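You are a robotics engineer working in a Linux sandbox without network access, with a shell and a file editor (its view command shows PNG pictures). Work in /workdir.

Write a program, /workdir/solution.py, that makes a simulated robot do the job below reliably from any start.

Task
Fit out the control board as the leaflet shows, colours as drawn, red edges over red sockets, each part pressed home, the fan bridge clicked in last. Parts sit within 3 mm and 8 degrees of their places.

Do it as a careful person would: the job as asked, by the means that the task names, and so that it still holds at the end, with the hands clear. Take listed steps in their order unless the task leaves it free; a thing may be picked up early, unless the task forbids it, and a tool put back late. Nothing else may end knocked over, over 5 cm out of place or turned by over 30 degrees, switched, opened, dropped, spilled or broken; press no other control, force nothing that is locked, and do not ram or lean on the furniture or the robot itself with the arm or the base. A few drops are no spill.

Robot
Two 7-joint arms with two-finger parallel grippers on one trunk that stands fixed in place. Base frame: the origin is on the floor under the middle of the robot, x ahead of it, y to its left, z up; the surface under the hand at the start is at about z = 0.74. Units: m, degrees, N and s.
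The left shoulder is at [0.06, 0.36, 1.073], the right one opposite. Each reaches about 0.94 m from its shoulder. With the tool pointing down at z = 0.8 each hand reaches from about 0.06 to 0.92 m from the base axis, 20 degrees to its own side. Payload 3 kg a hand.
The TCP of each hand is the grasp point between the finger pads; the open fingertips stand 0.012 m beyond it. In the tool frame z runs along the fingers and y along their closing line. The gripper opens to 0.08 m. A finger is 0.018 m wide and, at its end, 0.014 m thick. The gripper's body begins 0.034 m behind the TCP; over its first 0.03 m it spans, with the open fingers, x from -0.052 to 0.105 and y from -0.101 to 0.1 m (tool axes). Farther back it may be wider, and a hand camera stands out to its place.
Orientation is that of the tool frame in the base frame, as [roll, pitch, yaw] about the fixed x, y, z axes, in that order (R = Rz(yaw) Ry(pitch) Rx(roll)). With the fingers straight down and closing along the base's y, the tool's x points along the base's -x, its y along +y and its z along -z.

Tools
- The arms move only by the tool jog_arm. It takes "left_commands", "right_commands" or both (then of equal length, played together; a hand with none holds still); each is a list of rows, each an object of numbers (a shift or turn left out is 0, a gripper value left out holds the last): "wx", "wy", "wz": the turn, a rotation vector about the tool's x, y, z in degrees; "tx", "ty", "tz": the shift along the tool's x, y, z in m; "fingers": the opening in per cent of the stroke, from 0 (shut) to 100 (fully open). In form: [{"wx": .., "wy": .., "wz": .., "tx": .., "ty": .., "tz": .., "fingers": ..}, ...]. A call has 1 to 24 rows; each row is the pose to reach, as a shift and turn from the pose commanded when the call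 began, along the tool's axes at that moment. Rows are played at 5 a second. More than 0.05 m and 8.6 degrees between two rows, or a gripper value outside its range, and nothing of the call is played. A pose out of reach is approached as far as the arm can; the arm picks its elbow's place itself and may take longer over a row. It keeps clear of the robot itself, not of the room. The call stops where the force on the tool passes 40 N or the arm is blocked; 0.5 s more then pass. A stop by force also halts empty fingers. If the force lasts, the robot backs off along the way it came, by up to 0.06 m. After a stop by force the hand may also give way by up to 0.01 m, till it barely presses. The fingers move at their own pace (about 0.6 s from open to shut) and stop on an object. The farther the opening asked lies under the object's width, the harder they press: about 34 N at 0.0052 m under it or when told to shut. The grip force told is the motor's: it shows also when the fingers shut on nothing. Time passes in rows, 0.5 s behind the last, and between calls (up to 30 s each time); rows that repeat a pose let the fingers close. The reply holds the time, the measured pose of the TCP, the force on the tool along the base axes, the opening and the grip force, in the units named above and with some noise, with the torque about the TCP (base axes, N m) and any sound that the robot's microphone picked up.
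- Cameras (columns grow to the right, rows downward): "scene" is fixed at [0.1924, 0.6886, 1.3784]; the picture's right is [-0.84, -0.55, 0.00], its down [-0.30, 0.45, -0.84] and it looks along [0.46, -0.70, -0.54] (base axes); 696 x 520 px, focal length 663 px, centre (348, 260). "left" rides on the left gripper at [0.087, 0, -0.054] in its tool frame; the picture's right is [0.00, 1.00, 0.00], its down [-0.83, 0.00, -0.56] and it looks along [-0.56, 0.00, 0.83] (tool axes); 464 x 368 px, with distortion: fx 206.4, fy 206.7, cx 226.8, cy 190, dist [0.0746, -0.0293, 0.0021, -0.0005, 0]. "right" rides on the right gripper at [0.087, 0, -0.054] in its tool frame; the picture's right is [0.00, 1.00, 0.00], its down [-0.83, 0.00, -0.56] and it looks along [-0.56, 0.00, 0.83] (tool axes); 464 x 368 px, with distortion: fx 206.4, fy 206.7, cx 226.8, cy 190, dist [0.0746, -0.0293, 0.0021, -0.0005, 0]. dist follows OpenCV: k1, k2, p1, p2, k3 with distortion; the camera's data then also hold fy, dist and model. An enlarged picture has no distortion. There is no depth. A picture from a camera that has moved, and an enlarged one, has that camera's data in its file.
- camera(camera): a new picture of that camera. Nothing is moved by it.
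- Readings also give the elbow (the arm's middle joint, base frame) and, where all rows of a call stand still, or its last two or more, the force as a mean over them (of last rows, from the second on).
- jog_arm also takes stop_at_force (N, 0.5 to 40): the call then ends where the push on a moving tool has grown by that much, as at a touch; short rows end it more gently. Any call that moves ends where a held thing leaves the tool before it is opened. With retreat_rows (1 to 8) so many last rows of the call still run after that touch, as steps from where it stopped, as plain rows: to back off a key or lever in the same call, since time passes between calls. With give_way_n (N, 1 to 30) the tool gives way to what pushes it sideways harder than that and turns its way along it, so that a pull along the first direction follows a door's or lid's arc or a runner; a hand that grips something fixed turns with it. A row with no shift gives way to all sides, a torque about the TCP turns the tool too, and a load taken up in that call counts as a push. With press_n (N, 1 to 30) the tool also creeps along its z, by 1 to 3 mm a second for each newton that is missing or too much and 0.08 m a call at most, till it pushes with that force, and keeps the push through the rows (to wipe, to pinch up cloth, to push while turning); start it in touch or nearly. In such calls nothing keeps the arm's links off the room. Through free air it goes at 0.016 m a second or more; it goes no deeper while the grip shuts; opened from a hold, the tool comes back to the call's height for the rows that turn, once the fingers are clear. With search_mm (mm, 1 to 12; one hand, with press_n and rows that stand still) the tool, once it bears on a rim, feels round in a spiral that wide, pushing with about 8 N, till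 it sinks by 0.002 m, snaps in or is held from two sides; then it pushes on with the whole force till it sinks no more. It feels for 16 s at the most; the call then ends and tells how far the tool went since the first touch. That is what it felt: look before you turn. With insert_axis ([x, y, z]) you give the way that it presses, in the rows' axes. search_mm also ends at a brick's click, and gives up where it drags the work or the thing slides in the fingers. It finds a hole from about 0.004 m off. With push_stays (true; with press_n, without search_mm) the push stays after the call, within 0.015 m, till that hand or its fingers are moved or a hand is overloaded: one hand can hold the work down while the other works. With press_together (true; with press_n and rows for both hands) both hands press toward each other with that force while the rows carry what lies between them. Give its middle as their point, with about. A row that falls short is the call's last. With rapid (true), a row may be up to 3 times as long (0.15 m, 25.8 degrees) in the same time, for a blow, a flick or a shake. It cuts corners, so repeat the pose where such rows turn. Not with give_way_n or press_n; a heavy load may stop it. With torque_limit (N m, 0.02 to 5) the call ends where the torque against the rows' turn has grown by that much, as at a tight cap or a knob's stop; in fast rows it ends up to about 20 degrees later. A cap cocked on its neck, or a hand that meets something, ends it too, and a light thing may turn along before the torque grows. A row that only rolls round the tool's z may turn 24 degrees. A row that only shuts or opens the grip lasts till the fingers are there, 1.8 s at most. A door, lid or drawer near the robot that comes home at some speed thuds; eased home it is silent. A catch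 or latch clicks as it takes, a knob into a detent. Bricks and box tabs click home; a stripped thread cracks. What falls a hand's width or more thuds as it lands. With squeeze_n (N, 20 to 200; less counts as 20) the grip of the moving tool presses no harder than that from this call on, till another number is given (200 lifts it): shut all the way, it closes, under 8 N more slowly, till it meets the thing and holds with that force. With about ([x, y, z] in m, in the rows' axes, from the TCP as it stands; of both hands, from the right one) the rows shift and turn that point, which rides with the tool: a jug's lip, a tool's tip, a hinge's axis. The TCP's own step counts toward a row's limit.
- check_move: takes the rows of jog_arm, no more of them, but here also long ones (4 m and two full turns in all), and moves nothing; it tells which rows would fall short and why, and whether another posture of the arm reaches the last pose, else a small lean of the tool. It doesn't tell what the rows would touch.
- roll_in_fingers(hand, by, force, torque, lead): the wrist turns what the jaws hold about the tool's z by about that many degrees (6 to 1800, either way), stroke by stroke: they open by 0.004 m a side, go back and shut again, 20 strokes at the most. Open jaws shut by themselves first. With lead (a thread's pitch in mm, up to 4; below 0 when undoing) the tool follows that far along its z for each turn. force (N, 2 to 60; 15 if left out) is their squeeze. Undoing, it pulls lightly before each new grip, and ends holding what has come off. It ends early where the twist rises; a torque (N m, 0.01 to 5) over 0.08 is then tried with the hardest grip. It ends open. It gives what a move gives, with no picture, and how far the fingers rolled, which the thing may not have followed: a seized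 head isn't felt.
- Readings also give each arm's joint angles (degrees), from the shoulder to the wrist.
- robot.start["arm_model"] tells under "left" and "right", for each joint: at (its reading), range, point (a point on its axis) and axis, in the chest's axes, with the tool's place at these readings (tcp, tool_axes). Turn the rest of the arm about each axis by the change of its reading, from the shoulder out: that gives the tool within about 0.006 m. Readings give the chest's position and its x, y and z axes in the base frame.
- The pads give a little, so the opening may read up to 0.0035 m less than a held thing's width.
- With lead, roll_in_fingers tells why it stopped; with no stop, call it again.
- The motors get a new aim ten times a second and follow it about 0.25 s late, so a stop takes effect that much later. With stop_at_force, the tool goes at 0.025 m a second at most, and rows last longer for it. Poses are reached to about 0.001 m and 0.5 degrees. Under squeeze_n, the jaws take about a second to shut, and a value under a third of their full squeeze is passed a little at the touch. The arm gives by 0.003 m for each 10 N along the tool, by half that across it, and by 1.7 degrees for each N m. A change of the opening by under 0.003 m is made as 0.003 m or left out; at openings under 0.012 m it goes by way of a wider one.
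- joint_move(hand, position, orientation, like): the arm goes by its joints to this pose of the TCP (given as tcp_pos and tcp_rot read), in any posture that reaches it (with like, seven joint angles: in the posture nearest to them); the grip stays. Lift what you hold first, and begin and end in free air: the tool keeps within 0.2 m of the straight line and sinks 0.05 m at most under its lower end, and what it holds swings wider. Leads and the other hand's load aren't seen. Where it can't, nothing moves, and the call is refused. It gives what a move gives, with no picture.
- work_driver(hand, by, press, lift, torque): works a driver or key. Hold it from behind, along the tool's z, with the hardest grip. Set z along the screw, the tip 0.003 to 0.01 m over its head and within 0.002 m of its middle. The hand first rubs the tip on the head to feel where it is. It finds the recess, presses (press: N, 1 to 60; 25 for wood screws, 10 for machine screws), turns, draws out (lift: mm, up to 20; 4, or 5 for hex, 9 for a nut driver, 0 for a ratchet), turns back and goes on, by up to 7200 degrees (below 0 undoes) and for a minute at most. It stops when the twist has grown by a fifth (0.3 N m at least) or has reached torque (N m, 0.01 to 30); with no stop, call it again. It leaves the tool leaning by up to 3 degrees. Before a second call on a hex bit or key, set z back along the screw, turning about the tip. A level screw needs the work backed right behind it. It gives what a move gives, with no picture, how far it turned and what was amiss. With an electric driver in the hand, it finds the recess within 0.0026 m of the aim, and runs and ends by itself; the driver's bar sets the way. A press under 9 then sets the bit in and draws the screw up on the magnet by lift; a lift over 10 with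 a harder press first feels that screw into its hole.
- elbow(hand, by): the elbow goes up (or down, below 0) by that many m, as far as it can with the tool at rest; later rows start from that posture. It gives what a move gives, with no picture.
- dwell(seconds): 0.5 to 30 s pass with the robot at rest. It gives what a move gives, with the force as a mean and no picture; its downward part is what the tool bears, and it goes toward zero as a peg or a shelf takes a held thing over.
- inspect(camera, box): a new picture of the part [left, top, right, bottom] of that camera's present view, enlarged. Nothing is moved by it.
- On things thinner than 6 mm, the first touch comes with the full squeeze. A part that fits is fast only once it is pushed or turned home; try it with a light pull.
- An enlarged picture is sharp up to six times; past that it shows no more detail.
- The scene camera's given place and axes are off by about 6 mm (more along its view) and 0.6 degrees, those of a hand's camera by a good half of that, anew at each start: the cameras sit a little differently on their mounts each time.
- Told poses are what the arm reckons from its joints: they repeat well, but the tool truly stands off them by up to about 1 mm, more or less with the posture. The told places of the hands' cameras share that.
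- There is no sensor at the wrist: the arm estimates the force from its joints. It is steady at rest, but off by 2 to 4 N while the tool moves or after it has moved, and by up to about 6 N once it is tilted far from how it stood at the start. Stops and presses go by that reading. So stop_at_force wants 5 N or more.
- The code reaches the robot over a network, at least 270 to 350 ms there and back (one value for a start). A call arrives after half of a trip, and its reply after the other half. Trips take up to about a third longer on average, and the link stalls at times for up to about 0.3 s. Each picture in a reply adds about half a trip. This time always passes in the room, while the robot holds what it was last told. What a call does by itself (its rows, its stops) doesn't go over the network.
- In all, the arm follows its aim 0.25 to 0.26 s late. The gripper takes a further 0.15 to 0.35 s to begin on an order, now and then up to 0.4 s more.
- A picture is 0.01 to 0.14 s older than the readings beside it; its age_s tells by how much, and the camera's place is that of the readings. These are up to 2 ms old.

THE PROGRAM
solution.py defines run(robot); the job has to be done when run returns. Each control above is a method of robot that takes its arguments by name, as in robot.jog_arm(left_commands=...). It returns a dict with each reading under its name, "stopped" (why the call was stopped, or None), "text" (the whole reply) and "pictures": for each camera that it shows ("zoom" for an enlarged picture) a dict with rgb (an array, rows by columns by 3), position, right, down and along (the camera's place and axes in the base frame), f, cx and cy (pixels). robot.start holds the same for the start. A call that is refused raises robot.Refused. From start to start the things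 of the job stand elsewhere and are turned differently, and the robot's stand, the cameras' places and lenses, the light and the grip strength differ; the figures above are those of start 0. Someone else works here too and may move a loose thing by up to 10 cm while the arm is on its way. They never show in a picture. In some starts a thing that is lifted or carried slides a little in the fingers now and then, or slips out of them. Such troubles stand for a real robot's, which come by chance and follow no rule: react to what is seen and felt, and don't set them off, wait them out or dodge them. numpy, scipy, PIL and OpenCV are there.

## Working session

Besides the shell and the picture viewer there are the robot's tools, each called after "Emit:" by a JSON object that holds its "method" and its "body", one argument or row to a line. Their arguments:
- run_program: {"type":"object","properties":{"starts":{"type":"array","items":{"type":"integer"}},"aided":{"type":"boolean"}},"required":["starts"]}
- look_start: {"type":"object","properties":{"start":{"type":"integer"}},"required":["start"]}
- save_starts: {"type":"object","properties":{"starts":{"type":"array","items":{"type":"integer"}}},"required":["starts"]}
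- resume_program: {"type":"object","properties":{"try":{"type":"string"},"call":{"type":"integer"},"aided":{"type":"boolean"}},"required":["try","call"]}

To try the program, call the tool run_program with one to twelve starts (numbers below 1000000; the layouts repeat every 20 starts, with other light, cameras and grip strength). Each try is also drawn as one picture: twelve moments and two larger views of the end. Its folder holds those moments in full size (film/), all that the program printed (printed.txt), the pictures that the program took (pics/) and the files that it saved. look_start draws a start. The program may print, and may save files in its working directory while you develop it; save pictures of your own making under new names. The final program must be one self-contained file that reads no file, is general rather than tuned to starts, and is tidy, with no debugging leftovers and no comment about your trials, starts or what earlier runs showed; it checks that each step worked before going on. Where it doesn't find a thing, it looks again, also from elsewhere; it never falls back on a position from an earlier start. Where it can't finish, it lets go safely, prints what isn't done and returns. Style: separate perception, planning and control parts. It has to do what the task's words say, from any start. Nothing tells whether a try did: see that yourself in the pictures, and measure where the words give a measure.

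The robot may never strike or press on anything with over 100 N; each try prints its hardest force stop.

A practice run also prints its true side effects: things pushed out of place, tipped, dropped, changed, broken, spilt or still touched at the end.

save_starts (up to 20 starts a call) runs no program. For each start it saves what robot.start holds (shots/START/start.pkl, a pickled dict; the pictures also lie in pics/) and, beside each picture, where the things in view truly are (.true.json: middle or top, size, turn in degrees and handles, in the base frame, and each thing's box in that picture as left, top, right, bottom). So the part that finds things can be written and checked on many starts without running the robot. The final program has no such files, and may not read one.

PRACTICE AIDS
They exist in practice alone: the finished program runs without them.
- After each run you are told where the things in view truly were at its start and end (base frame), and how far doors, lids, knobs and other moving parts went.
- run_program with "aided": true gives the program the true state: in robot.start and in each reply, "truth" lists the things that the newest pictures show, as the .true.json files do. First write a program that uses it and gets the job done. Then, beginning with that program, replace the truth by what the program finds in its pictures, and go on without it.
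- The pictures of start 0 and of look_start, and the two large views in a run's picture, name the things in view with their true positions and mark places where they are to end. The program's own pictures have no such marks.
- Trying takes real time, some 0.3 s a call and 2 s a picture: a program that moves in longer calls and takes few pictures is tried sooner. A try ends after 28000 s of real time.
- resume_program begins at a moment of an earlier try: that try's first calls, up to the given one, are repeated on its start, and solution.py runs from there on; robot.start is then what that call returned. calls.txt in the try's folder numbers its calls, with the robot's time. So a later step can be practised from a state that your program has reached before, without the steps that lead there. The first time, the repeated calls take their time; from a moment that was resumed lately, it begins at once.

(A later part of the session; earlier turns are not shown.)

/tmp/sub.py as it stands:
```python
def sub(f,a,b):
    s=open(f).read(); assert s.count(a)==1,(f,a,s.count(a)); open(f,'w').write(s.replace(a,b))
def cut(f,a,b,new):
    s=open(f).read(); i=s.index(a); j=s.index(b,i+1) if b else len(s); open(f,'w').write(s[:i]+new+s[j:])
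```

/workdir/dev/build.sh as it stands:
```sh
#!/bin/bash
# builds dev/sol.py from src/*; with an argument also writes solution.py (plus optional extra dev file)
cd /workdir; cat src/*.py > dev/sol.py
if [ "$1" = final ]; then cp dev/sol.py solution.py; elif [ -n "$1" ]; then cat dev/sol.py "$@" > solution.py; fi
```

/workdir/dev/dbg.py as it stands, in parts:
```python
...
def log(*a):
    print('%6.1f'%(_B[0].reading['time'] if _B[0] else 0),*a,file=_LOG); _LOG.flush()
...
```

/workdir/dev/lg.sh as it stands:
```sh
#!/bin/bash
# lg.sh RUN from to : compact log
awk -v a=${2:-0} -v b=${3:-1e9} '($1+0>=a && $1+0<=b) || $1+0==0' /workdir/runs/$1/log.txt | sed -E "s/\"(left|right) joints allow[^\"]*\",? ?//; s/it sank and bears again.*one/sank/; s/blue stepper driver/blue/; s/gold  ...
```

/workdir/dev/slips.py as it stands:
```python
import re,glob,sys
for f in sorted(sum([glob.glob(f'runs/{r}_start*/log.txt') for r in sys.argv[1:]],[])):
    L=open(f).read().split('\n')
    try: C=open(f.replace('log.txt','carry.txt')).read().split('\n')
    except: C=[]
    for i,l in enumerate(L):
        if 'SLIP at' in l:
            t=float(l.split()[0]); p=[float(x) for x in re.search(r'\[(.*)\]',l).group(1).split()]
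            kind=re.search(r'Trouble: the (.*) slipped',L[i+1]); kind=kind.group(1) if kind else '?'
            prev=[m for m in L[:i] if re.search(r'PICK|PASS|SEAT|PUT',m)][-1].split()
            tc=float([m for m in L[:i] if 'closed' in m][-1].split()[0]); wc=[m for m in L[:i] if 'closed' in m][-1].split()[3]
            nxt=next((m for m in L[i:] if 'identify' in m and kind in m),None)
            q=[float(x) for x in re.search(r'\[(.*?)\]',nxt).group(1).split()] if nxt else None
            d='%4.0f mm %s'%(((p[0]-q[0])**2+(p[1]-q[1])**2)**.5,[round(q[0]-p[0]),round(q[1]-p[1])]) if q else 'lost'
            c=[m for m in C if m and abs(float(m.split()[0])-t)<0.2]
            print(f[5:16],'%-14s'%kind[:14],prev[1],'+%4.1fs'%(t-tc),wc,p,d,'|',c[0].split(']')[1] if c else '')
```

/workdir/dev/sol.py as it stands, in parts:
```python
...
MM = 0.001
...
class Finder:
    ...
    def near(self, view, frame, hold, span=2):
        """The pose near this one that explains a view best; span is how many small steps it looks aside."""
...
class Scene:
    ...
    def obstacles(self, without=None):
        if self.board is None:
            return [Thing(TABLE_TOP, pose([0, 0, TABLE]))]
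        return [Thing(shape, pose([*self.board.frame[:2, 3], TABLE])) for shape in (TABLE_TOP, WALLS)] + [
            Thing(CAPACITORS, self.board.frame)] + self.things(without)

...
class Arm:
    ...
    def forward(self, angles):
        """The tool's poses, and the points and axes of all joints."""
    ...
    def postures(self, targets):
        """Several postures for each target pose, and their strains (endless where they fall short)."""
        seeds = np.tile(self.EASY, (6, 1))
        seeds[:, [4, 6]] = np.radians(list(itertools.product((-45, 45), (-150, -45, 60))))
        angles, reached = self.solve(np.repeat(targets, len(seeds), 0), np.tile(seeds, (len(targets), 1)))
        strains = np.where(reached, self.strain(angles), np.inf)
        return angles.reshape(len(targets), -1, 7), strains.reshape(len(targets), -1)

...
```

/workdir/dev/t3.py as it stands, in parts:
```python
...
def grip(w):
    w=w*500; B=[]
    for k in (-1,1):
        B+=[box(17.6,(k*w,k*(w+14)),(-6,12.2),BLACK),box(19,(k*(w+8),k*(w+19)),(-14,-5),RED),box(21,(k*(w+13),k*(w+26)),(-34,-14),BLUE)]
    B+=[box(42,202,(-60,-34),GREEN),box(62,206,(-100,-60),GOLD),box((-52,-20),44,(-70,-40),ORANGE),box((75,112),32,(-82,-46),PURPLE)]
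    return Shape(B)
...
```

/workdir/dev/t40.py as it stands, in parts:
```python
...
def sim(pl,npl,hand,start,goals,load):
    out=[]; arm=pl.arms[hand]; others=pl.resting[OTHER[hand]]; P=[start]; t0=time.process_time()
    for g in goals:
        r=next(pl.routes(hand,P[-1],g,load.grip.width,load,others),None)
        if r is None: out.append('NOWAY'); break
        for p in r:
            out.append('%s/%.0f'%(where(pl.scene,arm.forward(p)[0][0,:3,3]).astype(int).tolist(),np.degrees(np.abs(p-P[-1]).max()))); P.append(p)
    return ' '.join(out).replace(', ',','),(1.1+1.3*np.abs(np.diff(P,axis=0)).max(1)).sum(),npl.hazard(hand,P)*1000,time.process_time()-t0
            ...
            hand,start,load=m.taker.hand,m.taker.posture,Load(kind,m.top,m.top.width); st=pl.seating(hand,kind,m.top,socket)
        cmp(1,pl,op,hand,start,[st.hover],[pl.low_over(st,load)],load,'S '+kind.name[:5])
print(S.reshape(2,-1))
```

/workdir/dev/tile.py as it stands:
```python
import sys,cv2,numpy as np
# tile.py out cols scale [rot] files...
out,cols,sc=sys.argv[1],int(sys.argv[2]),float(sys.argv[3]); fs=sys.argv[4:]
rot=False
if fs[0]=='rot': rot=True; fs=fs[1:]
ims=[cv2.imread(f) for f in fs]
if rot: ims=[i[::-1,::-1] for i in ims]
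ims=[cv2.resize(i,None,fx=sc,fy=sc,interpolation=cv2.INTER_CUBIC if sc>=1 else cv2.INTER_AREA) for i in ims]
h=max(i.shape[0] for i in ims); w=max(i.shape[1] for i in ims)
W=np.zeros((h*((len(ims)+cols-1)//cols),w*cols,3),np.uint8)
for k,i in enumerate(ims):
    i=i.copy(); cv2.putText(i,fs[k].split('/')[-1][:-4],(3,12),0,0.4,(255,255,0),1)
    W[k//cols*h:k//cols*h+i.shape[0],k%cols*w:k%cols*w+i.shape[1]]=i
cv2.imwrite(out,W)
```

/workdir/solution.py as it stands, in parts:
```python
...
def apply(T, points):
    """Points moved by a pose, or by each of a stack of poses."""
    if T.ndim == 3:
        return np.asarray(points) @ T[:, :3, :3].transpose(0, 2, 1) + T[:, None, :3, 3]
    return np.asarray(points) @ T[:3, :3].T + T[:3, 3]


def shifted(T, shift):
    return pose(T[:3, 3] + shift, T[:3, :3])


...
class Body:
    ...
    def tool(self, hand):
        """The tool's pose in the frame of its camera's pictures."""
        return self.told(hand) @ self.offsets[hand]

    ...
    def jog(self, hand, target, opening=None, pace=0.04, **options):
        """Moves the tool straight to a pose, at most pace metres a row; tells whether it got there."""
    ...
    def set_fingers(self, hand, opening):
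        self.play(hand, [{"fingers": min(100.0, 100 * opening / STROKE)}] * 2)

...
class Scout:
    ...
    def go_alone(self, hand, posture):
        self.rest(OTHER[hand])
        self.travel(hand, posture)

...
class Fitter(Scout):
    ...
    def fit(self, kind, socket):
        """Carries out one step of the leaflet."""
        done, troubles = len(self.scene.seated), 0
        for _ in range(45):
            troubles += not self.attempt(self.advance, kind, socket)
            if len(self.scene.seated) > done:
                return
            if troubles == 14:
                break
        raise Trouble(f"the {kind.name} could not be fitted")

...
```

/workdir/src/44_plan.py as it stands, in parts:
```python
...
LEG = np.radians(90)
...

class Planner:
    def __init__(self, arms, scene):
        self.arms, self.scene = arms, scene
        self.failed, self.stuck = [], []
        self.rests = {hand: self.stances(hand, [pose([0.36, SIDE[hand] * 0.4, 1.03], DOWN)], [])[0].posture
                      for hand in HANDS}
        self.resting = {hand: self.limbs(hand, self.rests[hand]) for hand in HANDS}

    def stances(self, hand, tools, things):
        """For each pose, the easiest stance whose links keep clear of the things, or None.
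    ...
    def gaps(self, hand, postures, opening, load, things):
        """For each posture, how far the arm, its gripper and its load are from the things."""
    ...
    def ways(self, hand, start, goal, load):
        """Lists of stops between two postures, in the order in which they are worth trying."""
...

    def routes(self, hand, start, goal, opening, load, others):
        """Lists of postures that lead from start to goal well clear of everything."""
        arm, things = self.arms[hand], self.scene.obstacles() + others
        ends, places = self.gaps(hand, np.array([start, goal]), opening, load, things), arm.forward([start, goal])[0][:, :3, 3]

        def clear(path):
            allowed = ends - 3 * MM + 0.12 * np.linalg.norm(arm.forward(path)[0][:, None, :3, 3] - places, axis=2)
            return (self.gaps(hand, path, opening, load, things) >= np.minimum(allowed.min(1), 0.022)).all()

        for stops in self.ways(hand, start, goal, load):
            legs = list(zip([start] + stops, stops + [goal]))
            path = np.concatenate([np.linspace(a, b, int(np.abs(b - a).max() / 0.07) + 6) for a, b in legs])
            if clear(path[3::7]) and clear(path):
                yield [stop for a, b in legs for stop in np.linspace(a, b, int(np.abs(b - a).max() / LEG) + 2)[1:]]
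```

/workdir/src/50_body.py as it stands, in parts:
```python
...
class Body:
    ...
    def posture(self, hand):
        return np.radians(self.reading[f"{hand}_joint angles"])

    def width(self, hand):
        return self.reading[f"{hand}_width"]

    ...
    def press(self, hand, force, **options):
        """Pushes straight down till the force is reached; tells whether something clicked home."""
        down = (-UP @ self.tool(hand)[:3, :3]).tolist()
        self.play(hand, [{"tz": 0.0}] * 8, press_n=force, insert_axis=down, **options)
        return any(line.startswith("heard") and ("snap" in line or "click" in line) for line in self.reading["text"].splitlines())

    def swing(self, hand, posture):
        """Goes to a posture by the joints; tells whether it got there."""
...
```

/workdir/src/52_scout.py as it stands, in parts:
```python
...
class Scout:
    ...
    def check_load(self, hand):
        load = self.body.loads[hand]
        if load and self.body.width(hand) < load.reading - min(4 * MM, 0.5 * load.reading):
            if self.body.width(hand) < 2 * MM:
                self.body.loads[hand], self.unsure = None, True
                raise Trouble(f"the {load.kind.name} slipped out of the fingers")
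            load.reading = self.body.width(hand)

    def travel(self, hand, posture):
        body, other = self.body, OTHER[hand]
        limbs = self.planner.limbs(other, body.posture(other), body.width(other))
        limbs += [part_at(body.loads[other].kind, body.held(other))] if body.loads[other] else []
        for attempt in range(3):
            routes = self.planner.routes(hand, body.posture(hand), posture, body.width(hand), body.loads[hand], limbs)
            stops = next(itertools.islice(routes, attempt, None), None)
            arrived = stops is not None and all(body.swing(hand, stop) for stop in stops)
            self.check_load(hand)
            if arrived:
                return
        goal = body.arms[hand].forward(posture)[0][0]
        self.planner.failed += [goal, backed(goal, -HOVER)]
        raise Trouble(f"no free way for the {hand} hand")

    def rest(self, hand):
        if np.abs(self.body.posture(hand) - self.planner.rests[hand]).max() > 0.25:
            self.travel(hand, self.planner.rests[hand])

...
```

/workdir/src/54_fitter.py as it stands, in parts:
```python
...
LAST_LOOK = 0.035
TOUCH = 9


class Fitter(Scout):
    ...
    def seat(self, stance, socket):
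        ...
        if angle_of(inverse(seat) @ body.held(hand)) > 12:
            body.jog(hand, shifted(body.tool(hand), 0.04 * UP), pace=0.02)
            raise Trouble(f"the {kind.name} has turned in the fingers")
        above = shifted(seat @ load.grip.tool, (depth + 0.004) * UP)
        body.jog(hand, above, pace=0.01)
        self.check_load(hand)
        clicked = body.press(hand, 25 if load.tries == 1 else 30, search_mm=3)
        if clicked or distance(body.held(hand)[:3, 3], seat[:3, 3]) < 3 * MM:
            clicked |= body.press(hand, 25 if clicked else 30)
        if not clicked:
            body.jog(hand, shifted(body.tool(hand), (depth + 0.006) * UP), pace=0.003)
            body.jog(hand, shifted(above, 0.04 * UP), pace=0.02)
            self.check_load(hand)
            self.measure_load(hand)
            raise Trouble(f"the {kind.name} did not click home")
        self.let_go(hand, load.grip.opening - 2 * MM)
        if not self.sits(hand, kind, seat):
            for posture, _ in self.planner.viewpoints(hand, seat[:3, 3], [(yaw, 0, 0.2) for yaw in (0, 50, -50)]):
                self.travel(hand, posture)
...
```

Emit:
{"method": "resume_program", "body": {
  "try": "029_start48",
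  "call": 232
}}

```text
start 48: the program ran to its end; ended at 485 s after 6 calls; force stops 0; side effects: none; picture: runs/034_start48/film.png
truly, at the start (base frame, m): stepper driver middle [0.385, 0.13, 0.749], turned 4.0 degrees; terminal plug middle [0.658, 0.158, 0.747], turned -19.0 degrees; relay middle [0.443, -0.015, 0.748], turned 160.0 degrees; stepper driver middle [0.473, 0.04, 0.749], turned 10.0 degrees; terminal plug middle [0.709, 0.257, 0.747], turned -177.0 degrees; stepper driver middle [0.462, 0.164, 0.749], turned 150.0 degrees; blade fuse middle [0.401, -0.211, 0.756], turned -75.0 degrees; stepper driver middle [0.567, -0.478, 0.749], turned 165.0 degrees; firmware stick middle [0.428, -0.312, 0.766], turned -75.0 degrees; radio module middle [0.436, -0.13, 0.75], turned 163.0 degrees; blade fuse middle [0.469, -0.247, 0.756], turned -75.0 degrees; fan bridge middle [0.692, -0.382, 0.763], turned 2.0 degrees; parts holder middle [0.565, 0.185, 0.746], turned -90.0 degrees; parts holder middle [0.441, -0.254, 0.748], turned -75.0 degrees; leaflet middle [0.805, -0.059, 0.873], turned -83.0 degrees
truly, at the end (base frame, m): stepper driver middle [0.385, 0.13, 0.749], turned 4.0 degrees; terminal plug middle [0.658, 0.158, 0.747], turned -19.0 degrees; relay middle [0.443, -0.015, 0.748], turned 160.0 degrees; stepper driver middle [0.625, -0.034, 0.771], turned -90.0 degrees; terminal plug middle [0.709, 0.257, 0.747], turned -177.0 degrees; stepper driver middle [0.625, -0.098, 0.771], turned -90.0 degrees; blade fuse middle [0.401, -0.211, 0.756], turned -75.0 degrees; stepper driver middle [0.625, -0.002, 0.771], turned -90.0 degrees; firmware stick middle [0.428, -0.312, 0.766], turned -75.0 degrees; radio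 module middle [0.436, -0.13, 0.75], turned 163.0 degrees; blade fuse middle [0.469, -0.247, 0.756], turned -75.0 degrees; fan bridge middle [0.692, -0.382, 0.763], turned 2.0 degrees; leaflet middle [0.805, -0.059, 0.873], turned -83.0 degrees; parts holder middle [0.441, -0.254, 0.748], turned -75.0 degrees; parts holder middle [0.565, 0.185, 0.746], turned -90.0 degrees; folded teal t-shirt middle [0.593, 0.638, 0.769], turned -89.0 degrees
start 474.4 [0.624, -0.0994, 0.7831] [-1.6, -1.4, -2.4] []
press 476.8 [0.6251, -0.0992, 0.7814] [-14.2, -6.6, 25.7] ["right joints allow a turn about the tool's z of: [310.0, -90.0]"]
dwell 478.1 [0.6251, -0.0992, 0.7814] [-14.4, -6.7, 25.7] []
ease 480.4 [0.6251, -0.0992, 0.7815] [-4.6, -1.8, 2.9] ["right joints allow a turn about the tool's z of: [310.0, -90.0]"]
open 482.9 [0.6251, -0.0993, 0.7816] [-1.3, -0.5, 0.1] ["right joints allow a turn about the tool's z of: [310.0, -90.0]"]
back 484.7 [0.6222, -0.0995, 0.8479] [0.3, -0.6, 0.2] ["right joints allow a turn about the tool's z of: [310.0, -90.0]"]
```

```bash
cd /workdir && python - <<'E'
import sys; sys.path.insert(0,'/tmp')
from sub import *
sub('src/54_fitter.py',"""            clicked |= body.press(hand, 25 if clicked else 30)
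""","""            clicked |= body.press(hand, 25 if clicked else 30)
            body.press(hand, EASED)
""")
sub('src/54_fitter.py',"TOUCH = 9\n","TOUCH = 9\nEASED = 3\n")
sub('src/50_body.py','''"""Pushes straight down till the force is reached; tells whether something clicked home."""''','''"""Brings the push straight down to this force; tells whether something clicked home."""''')
cut('src/52_scout.py',"        for attempt in range(3):","        goal = body.arms[hand].forward(posture)","""        barred = []
        for _ in range(5):
            stops = self.planner.route(hand, body.posture(hand), posture, body.width(hand), body.loads[hand], limbs, barred)
            if stops is None:
                break
            for stop in stops:
                start = body.posture(hand)
                arrived = body.swing(hand, stop)
                self.check_load(hand)
                if not arrived:
                    barred.append((start, stop))
                    break
            else:
                return
""")
cut('src/44_plan.py',"    def routes(self",None,'''    def route(self, hand, start, goal, opening, load, others, barred):
        """Postures that lead from start to goal well clear of everything and by none of the barred legs, or None."""
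        arm, things = self.arms[hand], self.scene.obstacles() + others
        ends, places = self.gaps(hand, np.array([start, goal]), opening, load, things), arm.forward([start, goal])[0][:, :3, 3]

        def is_barred(a, b):
            return any(near(b, end) and (near(a, begin) or not near(b, goal)) for begin, end in barred)

        def is_clear(path):
            allowed = ends - 3 * MM + 0.12 * np.linalg.norm(arm.forward(path)[0][:, None, :3, 3] - places, axis=2)
            return (self.gaps(hand, path, opening, load, things) >= np.minimum(allowed.min(1), 0.022)).all()

        for way in self.ways(hand, start, goal, load):
            stops = divided([start] + way + [goal], LEG, 1)
            path = np.array([start] + divided([start] + way + [goal], 0.07, 5))
            if not any(map(is_barred, [start] + stops, stops)) and is_clear(path[3::7]) and is_clear(path):
                return stops
        return None
''')
sub('src/44_plan.py',"class Planner:\n",'''def near(posture, other):
    return np.abs(posture - other).max() < 0.25


def divided(postures, step, least):
    """The way on from the first of the postures, each leg cut into steps that turn no joint by more than this."""
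    return [stop for a, b in zip(postures, postures[1:])
            for stop in np.linspace(a, b, int(np.abs(b - a).max() / step) + least + 1)[1:]]


class Planner:
''')
sub('src/52_scout.py',"if np.abs(self.body.posture(hand) - self.planner.rests[hand]).max() > 0.25:","if not near(self.body.posture(hand), self.planner.rests[hand]):")
E
grep -n "\bnear\b" src/*.py | cut -c1-110 | head -50; python dev/tile.py v/a.png 2 0.5 runs/033_start79/o01[3-6]_id.jpg; dev/lg.sh 033_start79 380 700 170 | grep -v "jog short\|press\|board"
```

```text
src/10_shape.py:50:        near = np.zeros((len(self.boxes), len(rays)), np.float32)
src/10_shape.py:51:        far = np.full_like(near, np.inf)
src/10_shape.py:55:            np.maximum(near, np.minimum(a, b), out=near)
src/10_shape.py:57:        near[near > far] = np.inf
src/10_shape.py:58:        return near.min(0), near.argmin(0)
src/12_things.py:146:    near = opening / MM / 2
src/12_things.py:147:    return Shape([box(width, (side * (near + inner), side * (near + outer)), reach) for s
src/12_things.py:154:    near = opening / MM / 2
src/12_things.py:155:    return Shape([box(width, (side * (near + inner), side * (near + outer)), reach, colou
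src/20_view.py:117:            near = np.linalg.norm(np.cross(rays, apply(frame, shape.centre) - self.camera[:
src/20_view.py:118:            if near.any():
src/20_view.py:119:                depth[near] = np.minimum(depth[near], self.cast(shape, frame, pixels[near])
src/24_search.py:57:    def guesses(self, view, near, count):
src/24_search.py:60:        scale = view.f / distance(near, view.camera[:3, 3])
src/24_search.py:63:        facing = axes(view.camera[:3, 1], near - view.camera[:3, 3])
src/24_search.py:66:            plane = pose(near, facing @ turn("z", roll))
src/24_search.py:107:    def near(self, view, frame, hold, span=2):
src/24_search.py:108:        """The pose near this one that explains a view best; span is how many small steps
src/24_search.py:125:    def search(self, views, near, floor=-np.inf):
src/24_search.py:131:        for frame in itertools.chain(*zip(*(self.guesses(view, near, 10) for view in view
src/26_layout.py:98:def find_board(views, near=None):
src/26_layout.py:104:    around, spans = (pose([0.6, 0, TABLE], turn("z", -90)), (0.3, 0.36, 0, 30)) if near i
src/26_layout.py:105:        near, (0.03, 0.03, 0, 10))
src/32_eyes.py:92:        """A part's pose near the one expected, or None if the view does not bear one out.""
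src/32_eyes.py:93:        match = self.finders[kind].near(view, frame, held_near(frame, np.asarray(shift), deg
src/32_eyes.py:112:        best = finder.near(view, expected, hold(expected), 2 if own else 4)
src/32_eyes.py:116:            best = bettered(best, [finder.near(view, frame, hold(frame), 1) for frame in fr
src/32_eyes.py:122:            rivals = [finder.near(view, frame, hold(frame), 1) for frame in finder.twins(be
src/32_eyes.py:130:        rays, areas, near = [], 0, aims[-1]
src/32_eyes.py:138:        middle = np.linalg.solve(sum(across) + prior, sum(a @ eye for a, (eye, _) in zip(ac
src/40_arm.py:38:        """How awkward postures are: far from the easy one, or near the end of a joint's rang
src/44_plan.py:65:def near(posture, other):
src/44_plan.py:86:        A pose near one at which something has failed counts as a hard one.
src/44_plan.py:245:            for back, near in ((0, limbs), (0, swept), (0.02, limbs), (0.045, limbs), (HOVE
src/44_plan.py:246:                clear = clear[gripper_clearance(near, backed(tools[clear], back), 0) > 3 * 
src/44_plan.py:272:    def free_spots(self, near):
src/44_plan.py:275:        return spots[best_of_each(spots / 0.06, self.room_at(spots) - 0.03 * np.linalg.norm
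src/44_plan.py:327:    def lay_downs(self, hand, load, near):
src/44_plan.py:330:        things, spots = self.scene.obstacles(), self.free_spots(near)[:24]
src/44_plan.py:348:    def putting_down(self, hand, load, near, socket):
src/44_plan.py:351:        for stance in itertools.islice(self.lay_downs(hand, load, near), 14):
src/44_plan.py:408:        """What a way puts at stake: a load that falls goes far from high up, and may be lo
src/44_plan.py:430:            return any(near(b, end) and (near(a, begin) or not near(b, goal)) for begin, en
src/52_scout.py:48:        if not near(self.body.posture(hand), self.planner.rests[hand]):
 387.4   conf OK o025 s0.98 c0.86 [-0.3  0.3 -0.1] [-0.4  0.1 -0. ] T err [-1.3 -0.1 -0.3] tilt 106/106
 392.6   closed right 0.0221 44.0 [0.6, -1.3, 1.4]
 395.7   hand OK o026 s0.98 c0.87 [ 0.6  0.7 -0. ] [-0.6  0.4 -0. ] T err [-0.6  0.1  0.5] tilt 106/105
 395.7 PASS right top w12.8 tip11.0 close[0. 1. 0.] m0.75 z0.83
 409.8   hand OK o027 s0.93 c0.77 [-0.1  0.   0. ] [-0.2 -0.1  0. ] T err [-1.2  0.6 -0.5] tilt 45/45
 417.9   conf OK o028 s0.90 c0.97 [ 1.4  0.8 -0.5] [-0.1  0.3 -0.3] T err [-1.1 -0.3  0.3] tilt 45/44
 423.2   closed left 0.0119 43.8 [1.6, -2.4, -1.3]
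 431.5   hand OK o029 s0.91 c0.95 [ 0.1 -0.8 -0.3] [0.1 0.5 0.2] T err [-0.9 -0.9  0.2] tilt 45/44
 431.5 SEAT left 1
 437.7   hand OK o030 s0.93 c0.96 [-0.8 -0.   0.8] [ 0.  -1.  -0.2] T err [-0.7  0.2  0.9] tilt 1/1
 453.4   conf OK o032 s0.74 c0.92 [-1.6  0.   2.9] [-0.2  2.3 -0.2] T err [-0.   0.9  3. ] tilt 2/2
 453.4 PRINT Trouble: no blue is within reach.
 453.4 SURVEY 1
 493.6   identify o033_id blue [-283. -125.    9.] T err [-0.5 -0.8 -0.1] tilt 106/106
 493.6 surveyed; missing [] holders 2 leaflet [  3. 185.   0.]
 493.6 PICK blue left w23.0 lean1 own105 m0.12 at [8.2 0.  3.1] close [ 0. -1.  0.]
 504.4   conf OK o034 s0.96 c0.87 [-0.2  0.4  1. ] [-0.6 -0.2  0.4] T err [-1.3 -0.2 -0.5] tilt 106/106
 509.8   closed left 0.0221 44.3 [-0.4, 0.1, -0.6]
 512.9   hand OK o035 s0.93 c0.83 [0.2 0.3 0.3] [-0.4  0.4 -0.2] T err [-0.9  0.2  0.2] tilt 106/106
 512.9 PASS left top w12.2 tip6.5 close[-1.  0.  0.] m1.00 z0.86
 518.9   hand OK o036 s0.96 c0.83 [-0.1 -0.   0.1] [-0.   0.1 -0. ] T err [ 0.  -0.4  1.1] tilt 58/58
 529.8   conf OK o037 s0.82 c0.87 [-0.3  0.6 -0.8] [ 0.4  1.  -0.1] T err [-0.9 -0.3 -0.3] tilt 58/57
 538.9   closed right 0.0112 44.4 [2.5, 1.2, 3.7]
 547.0   hand OK o038 s0.81 c0.78 [ 0.   0.4 -0.6] [-0.9 -0.1 -0.2] T err [-1.9  0.4  0.5] tilt 58/57
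 547.0 SEAT right 3
 557.1    swing right False 58 [29. 52.  7. 71. -7. 56. 37.] stopped (right hand): the held thing left the tool; the commanded pose is now the measured one
 557.1   SLIP at [-166.    5.  117.]
 557.1 PRINT Trouble: the blue slipped out of the fingers.
 557.1 SURVEY 2
 608.0   identify o039_id blue [-159. -136.    9.] T err [-0.4 -0.1 -0.2] tilt 106/105
 608.0 surveyed; missing [] holders 2 leaflet [  8. 186.   0.]
 608.0 PICK blue left w23.0 lean0 own105 m0.13 at [8.2 0.  3.1] close [ 0. -1.  0.]
 618.5   conf OK o040 s0.95 c0.85 [-0.3 -0.1  0.1] [-0.  -0.6 -0. ] T err [-0.4 -0.1 -0.6] tilt 106/106
 623.7   closed left 0.0221 44.2 [-0.4, -0.6, 0.2]
 626.8   hand OK o041 s0.93 c0.80 [ 0.5 -0.7 -0.5] [0.3 0.  0.2] T err [ 0.4 -0.9  0.2] tilt 106/106
 626.8 PASS left top w12.2 tip6.5 close[-1.  0.  0.] m1.00 z0.86
 634.4   hand OK o042 s0.96 c0.82 [-0.2  0.   0.1] [ 0.   0.1 -0. ] T err [-0.7 -1.3  0.3] tilt 59/58
 644.4   conf OK o043 s0.80 c0.87 [ 0.9  0.5 -1.8] [ 0.1  0.9 -0.2] T err [-1.6  0.3  0.3] tilt 59/57
 654.2   closed right 0.0109 44.4 [0.0, -0.7, 3.5]
 663.1   hand OK o044 s0.86 c0.77 [-0.2  1.1 -1. ] [-0.6 -0.  -0.3] T err [-1.7  0.2 -0.1] tilt 58/57
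 663.1 SEAT right 3
 678.2   hand OK o045 s0.85 c0.76 [-0.1  0.6 -0.4] [-0.2  0.5  0.6] T err [-0.6  0.1 -0.7] tilt 1/0
 698.3   conf OK o047 s0.89 c0.86 [ 0.2  0.5 -0.2] [ 0.3 -0.2  0.2] T err [-0.3  0.3 -0.1] tilt 1/0
 698.3 PICK gold left w23.0 lean1 own105 m-0.06 at [ 6.2  0.  -4.7] close [ 0. -1.  0.]
```

View /workdir/v/a.png

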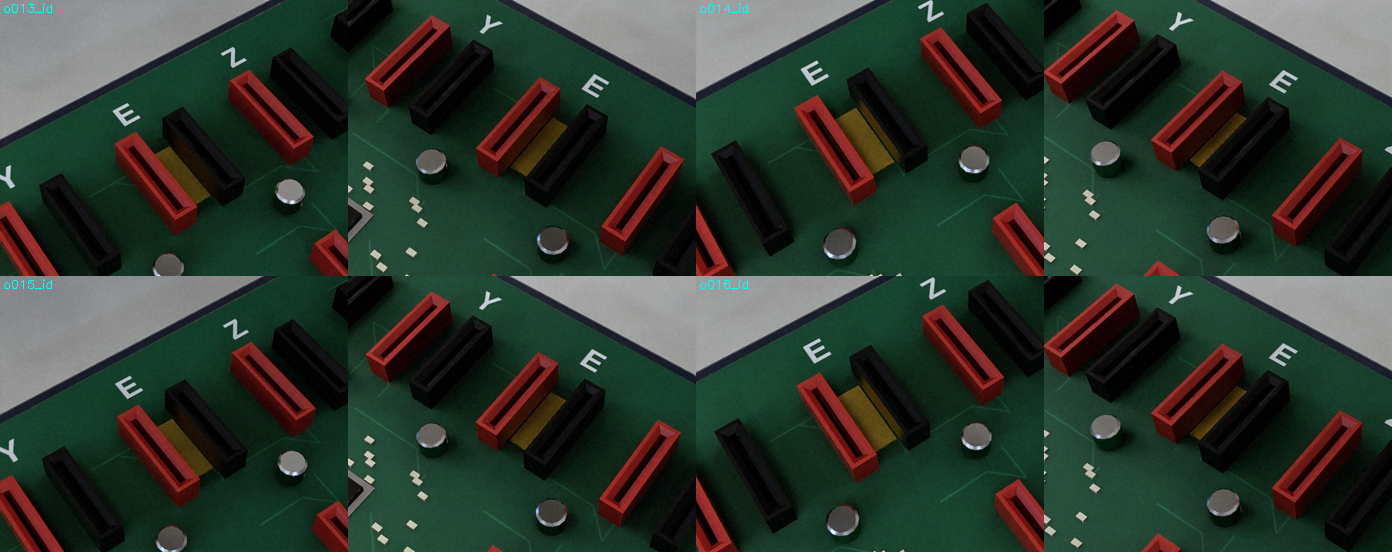

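```bash
cd /workdir && sed -i 's/def near(posture, other):/def akin(posture, other):/; s/any(near(b, end) and (near(a, begin) or not near(b, goal))/any(akin(b, end) and (akin(a, begin) or not akin(b, goal))/' src/44_plan.py && sed -i 's/if not near(self.body.posture/if not akin(self.body.posture/' src/52_scout.py && dev/build.sh; awk '$2>62 && $2<290' runs/033_start79/calls.txt | awk '{printf "%s:%s:%s ", $1,$2,substr($4,1,3)}'; ls runs/033_start79/pics | grep png | head -60 | tr '\n' ' '
```

```text
33:62.9:joi 34:63.3:ins 35:67.3:joi 36:70.7:joi 37:71.1:cam 38:73.5:joi 39:73.9:cam 40:76.6:joi 41:79.0:joi 42:79.4:cam 43:81.5:joi 44:81.9:cam 45:84.5:joi 46:84.9:cam 47:88.0:joi 48:88.4:cam 49:93.7:joi 50:94.0:ins 51:97.1:joi 52:97.4:ins 53:102.0:joi 54:102.4:ins 55:103.0:ins 56:106.0:joi 57:106.4:ins 58:107.0:ins 59:110.7:joi 60:113.1:joi 61:113.5:ins 62:116.4:joi 63:116.8:ins 64:127.3:joi 65:127.6:ins 66:130.6:joi 67:131.0:ins 68:143.2:joi 69:143.6:ins 70:146.7:joi 71:147.0:ins 72:151.3:joi 73:151.7:ins 74:154.6:joi 75:155.0:ins 76:161.5:joi 77:161.8:ins 78:162.4:ins 79:165.4:joi 80:165.8:ins 81:172.9:joi 82:176.2:joi 83:176.6:ins 84:179.6:joi 85:180.0:ins 86:186.9:joi 87:187.2:ins 88:190.2:joi 89:190.6:ins 90:193.9:joi 91:194.2:ins 92:197.2:joi 93:197.6:ins 94:202.0:joi 95:202.4:ins 96:205.4:joi 97:205.8:ins 98:210.2:joi 99:212.3:joi 100:212.7:ins 101:215.7:joi 102:216.1:ins 103:220.3:joi 104:220.6:ins 105:224.3:joi 106:226.7:joi 107:230.3:joi 108:230.7:ins 109:233.7:joi 110:234.0:ins 111:237.1:joi 112:237.4:ins 113:238.0:ins 114:241.0:joi 115:241.3:ins 116:244.5:joi 117:244.9:ins 118:248.5:joi 119:252.0:joi 120:254.6:joi 121:254.9:ins 122:256.6:joi 123:257.0:ins 124:260.6:joi 125:263.0:joi 126:266.2:joi 127:266.6:ins 128:268.5:joi 129:268.9:ins 130:271.9:joi 131:272.3:ins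 132:275.5:joi 133:275.9:ins 134:276.5:ins 135:279.5:joi 136:279.9:ins 137:283.7:joi 138:287.1:joi 139:289.7:joi 000_left.png 000_right.png 000_scene.png 005_right.png 009_zoom.png 013_zoom.png 018_zoom.png 021_zoom.png 023_zoom.png 028_zoom.png 032_zoom.png 036_zoom.png 038_zoom.png 041_zoom.png 043_zoom.png 047_left.png 050_left.png 054_right.png 056_right.png 059_right.png 061_right.png 064_zoom.png 066_zoom.png 069_zoom.png 070_zoom.png 072_zoom.png 073_zoom.png 077_zoom.png 079_zoom.png 083_zoom.png 085_zoom.png 088_zoom.png 090_zoom.png 093_zoom.png 095_zoom.png 098_zoom.png 099_zoom.png 101_zoom.png 105_zoom.png 107_zoom.png 110_zoom.png 112_zoom.png 114_zoom.png 117_zoom.png 119_zoom.png 121_zoom.png 125_zoom.png 127_zoom.png 129_zoom.png 134_zoom.png 136_zoom.png 139_zoom.png 140_zoom.png 142_zoom.png 144_zoom.png 149_zoom.png 151_zoom.png 156_zoom.png 158_zoom.png 160_zoom.png 
```

```bash
cd /workdir && P=runs/033_start79/pics; python dev/tile.py v/a.png 3 1.0 rot $P/047_left.png $P/050_left.png $P/110_zoom.png $P/112_zoom.png $P/129_zoom.png $P/144_zoom.png
```

```text
(no output)
```

View /workdir/v/a.png

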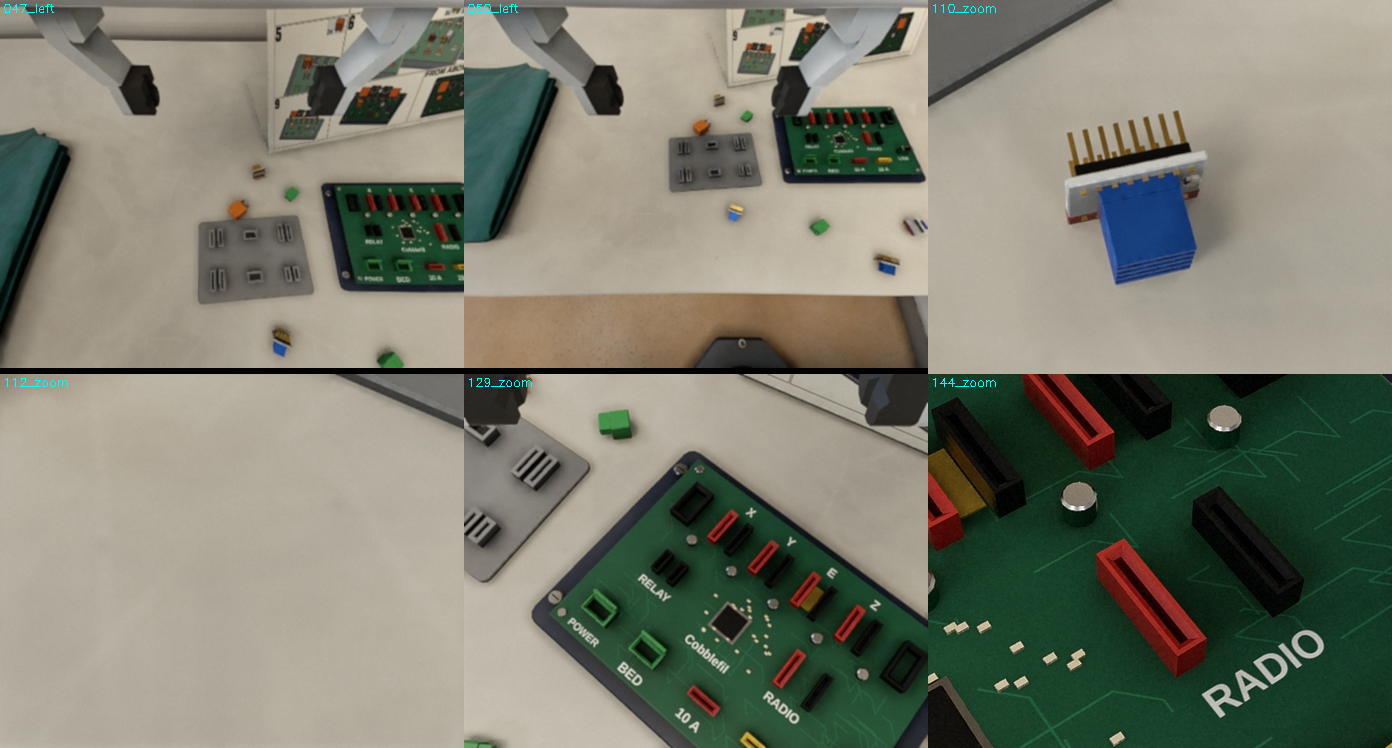

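```bash
cd /workdir && for d in runs/033_start*; do s=${d##*/}; dev/lg.sh $s 0 1e9 190 | grep -E "FAIL|WIDER|play|swing|jog short|PUSH|STEADY|NOCLICK 25 \['s|NOCLICK 30" | grep -v "swing right False 5[89]\|swing right False 60" | grep -vE "jog short \w+ \[ *-?[0-4]\.[0-9]* +-?[0-4]\.[0-9]* +(9|1[0-9])\.[0-9 ]*\]" | grep -v "stop_at_force': 6" | sed "s/^/${s#033_} /"; done | cut -c1-180 | head -90; python dev/slips.py 033
```

```text
start64 1099.5    jog short right [-2.1 -0.   8.4] [-0.1 -0.2  0. ]
start73  596.2   conf FAIL o046 s0.00 c0.17 [0. 0. 0.] [-0.  0.  0.] T err [54.1  2.9 -0.2] tilt 0/0
start73  879.0   press NOCLICK 25 ['search_mm'] [-0.2 -3.8 -0.1] [ 1.2  1.5 -0.1] 0.0143
start73 1160.4   press NOCLICK 25 ['search_mm'] [ 1.9  0.4 -1.5] [-0.5 -0.1  0.2] 0.0408
start74  541.0    swing right False 66 [ 25.  56.   7.  66.  -4.  58. -59.] None
start74  563.9   press NOCLICK 25 ['search_mm'] [ 1.3 -0.1  2.3] [ 1.   1.2 -0.1] 0.0122
start76  358.5   press NOCLICK 25 ['search_mm'] [-0.6 -0.7  3.3] [ 1.1 -0.5  0.1] 0.0118
start76  768.9   press NOCLICK 25 ['search_mm'] [ 1.7 -2.8  2.2] [ 1.8 -0.4 -0.5] 0.0144
start76  845.9    jog short right [ 0.6 -0.  -0.5] [-0.1 -0.   0.1]
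start76 1085.1   press NOCLICK 25 ['search_mm'] [-0.1  0.8  0.1] [ 0.1  0.5 -0.3] 0.0406
start76 1092.1    jog short right [ 5.  -0.8 15.1] [-0.3  0.1  0.1]
start77  632.2   press NOCLICK 25 ['search_mm'] [ 2.  -2.8 -2.2] [0.  0.1 0.1] 0.012
start77  657.2   press NOCLICK 30 ['search_mm'] [ 2.6  0.4 -1.7] [ 0.1 -0.1 -0.4] 0.012
start77  659.7   press NOCLICK 30 [] [ 1.7  2.1 -3.1] [ 0.6  0.1 -0.3] 0.0123
start77  663.1    jog short right [0.8 1.3 4.2] [-0.6  0.2 -0.2]
start78  441.7    swing right False 52 [ 23.  61.  13.  61.  29.  61. -96.] stopped (right hand): the held thing left the tool; the commanded pose is now the measured one
start78  825.0   press NOCLICK 25 ['search_mm'] [0.5 1.8 5. ] [-0.2 -1.4  0.2] 0.015
start79 1028.7    swing left False 21 [ 10.  44.   8.  89.  18.  58. -86.] stopped (left hand): the held thing left the tool; the commanded pose is now the measured one
start79 1382.0   press NOCLICK 25 ['search_mm'] [0.1 0.5 0.3] [0.2 0.4 0.1] 0.0406
start80  453.4 PUSH blue right [ 22. -59.   0.] lean20 m-2.52
start80  492.9    play right {'stop_at_force': 9} ["stopped in row 3 (right hand): the force on the tool changed by as much as was asked; the commanded pose now lies on the row's l
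start80  492.9    jog short right [-55.6   0.6  20.4] [0.2 0.  0.1]
start80  718.9   press NOCLICK 25 ['search_mm'] [2.7 0.4 1.5] [-0.3 -0.6 -0.8] 0.0121
start80  794.7    play left {'stop_at_force': 9} ["stopped in row 7 (left hand): the force on the tool changed by as much as was asked; the commanded pose now lies on the row's lin
start80  794.7    jog short left [-0.  -0.1 -2.4] [0.1 0.4 0.2]
start80  929.0 STEADY left 76 mm lean 20 st 0.7
start80  940.2    play left {'stop_at_force': 9} ["stopped in row 4 (left hand): the force on the tool changed by as much as was asked; the commanded pose now lies on the row's lin
start80  940.2    jog short left [-1.7  0.6 -6.5] [ 0.1  0.  -0. ]
start80  941.9    jog short left [-2.4  0.1 -6.4] [-0.1  0.2  0. ]
start80  995.2    jog short left [ 2.1 -2.6  7. ] [ 0.3 -0.3 -0.1]
start82  534.2   conf FAIL o042 s0.00 c0.09 [0. 0. 0.] [0. 0. 0.] T err [ 25.8 -77.3  -0.1] tilt 106/106
start89  630.5   press NOCLICK 25 ['search_mm'] [ 0.3  0.3 -0.1] [ 1.2  1.  -0.5] 0.0121
start91  515.5    swing left False 37 [ 16.  46.   9.  82.  16.  62. -90.] stopped (left hand): the held thing left the tool; the commanded pose is now the measured one
start91  745.7 PUSH relay left [-198.   -0.    0.] lean0 m-2.35
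start91  968.5    swing left False 44 [  12.   30.    7.  114.   -7.   36. -157.] stopped (left hand): the held thing left the tool; the commanded pose is now the measured one
start91 1136.0    jog short left [-0.3  0.5 -0.3] [-0.2 -0.1 -0.2]
start91 1386.7   press NOCLICK 25 ['search_mm'] [-0.7  0.4  0.1] [-0.1 -0.1  0. ] 0.0408
033_start78 blue stepper d SEAT +13.9s 0.0112 [-166.0, 2.0, 119.0]   98 mm [-2, -98] |  3 mm 16 deg 6.0 s
033_start79 blue stepper d SEAT +18.2s 0.0112 [-166.0, 5.0, 117.0]  141 mm [7, -141] |  3 mm 8 deg 1.6 s
033_start79 terminal plug  SEAT +15.6s 0.0142 [-213.0, -1.0, 92.0]   83 mm [83, -4] |  2 mm 68 deg 2.2 s
033_start91 gold stepper d SEAT +11.2s 0.012 [-184.0, 44.0, 107.0]   76 mm [58, -49] |  22 mm 4 deg 2.2 s
033_start91 terminal plug  SEAT +17.3s 0.0142 [-217.0, 1.0, 90.0]  115 mm [91, 71] |  7 mm 38 deg 1.8 s
```

```bash
cd /workdir && cat > dev/stress.py <<'E'
_done=set(); _seat0=Fitter.seat
def _seat(self,stance,socket):
    if socket not in _done:
        _done.add(socket); hand=stance.hand; b=self.body
        rng=np.random.default_rng(int(b.reading['time']*1000))
        self.go_alone(hand,stance.hover)
        to=apply(self.scene.board.frame,[0,0,0])-b.tool(hand)[:3,3]
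        b.jog(hand,shifted(b.tool(hand),np.r_[to[:2]*rng.uniform(0,0.4)+rng.uniform(-0.008,0.008,2),-rng.uniform(0,0.015)]))
        log('DROP',b.loads[hand].kind.name)
        b.set_fingers(hand,b.loads[hand].grip.width+0.012); b.set_fingers(hand,0); self.check_load(hand)
    return _seat0(self,stance,socket)
Fitter.seat=_seat
E
dev/build.sh dev/dbg.py; cat dev/stress.py >> solution.py; sed -i 's/if troubles == 14:/if troubles == 9:/' solution.py; python -c "import ast;ast.parse(open('solution.py').read())"; cd dev; sed -i 's/r=next(pl.routes(hand,P\[-1\],g,load.grip.width,load,others),None)/r=next(pl.routes(hand,P[-1],g,load.grip.width,load,others),None) if hasattr(pl,"routes") else pl.route(hand,P[-1],g,load.grip.width,load,others,[])/; s/\[pl.low_over(st,load)\]/[st.hover]/' t40.py; OMP_NUM_THREADS=1 python t40.py 029_start71 | tail -5 | cut -c1-200
```

```text
S termi [-173, 40, 82] old T11.8 H649 c0.3 new T12.3 H343 c0.3 [-173,0,110]/11 [-173,0,110]/50 [-173,0,110]/52 [-173,0,110]/54 [-173,0,110]/55 [-76,-52,118]/32
M termi [-191, -135, 55] old T6.8 H97 c0.1 new T5.5 H109 c0.1 [-191,-100,55]/6 [-193,-48,63]/49 [-195,40,71]/40
S termi [-173, 40, 82] old T10.6 H437 c0.2 new T12.5 H347 c0.2 [-173,0,110]/11 [-173,0,110]/49 [-173,0,110]/52 [-173,0,110]/54 [-173,0,110]/56 [-38,-52,118]/37
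[[  61.   1107.87    1.39   50.22 1009.93    1.24]
 [  46.69 2071.69    0.62   49.1  1675.44    1.1 ]]
```

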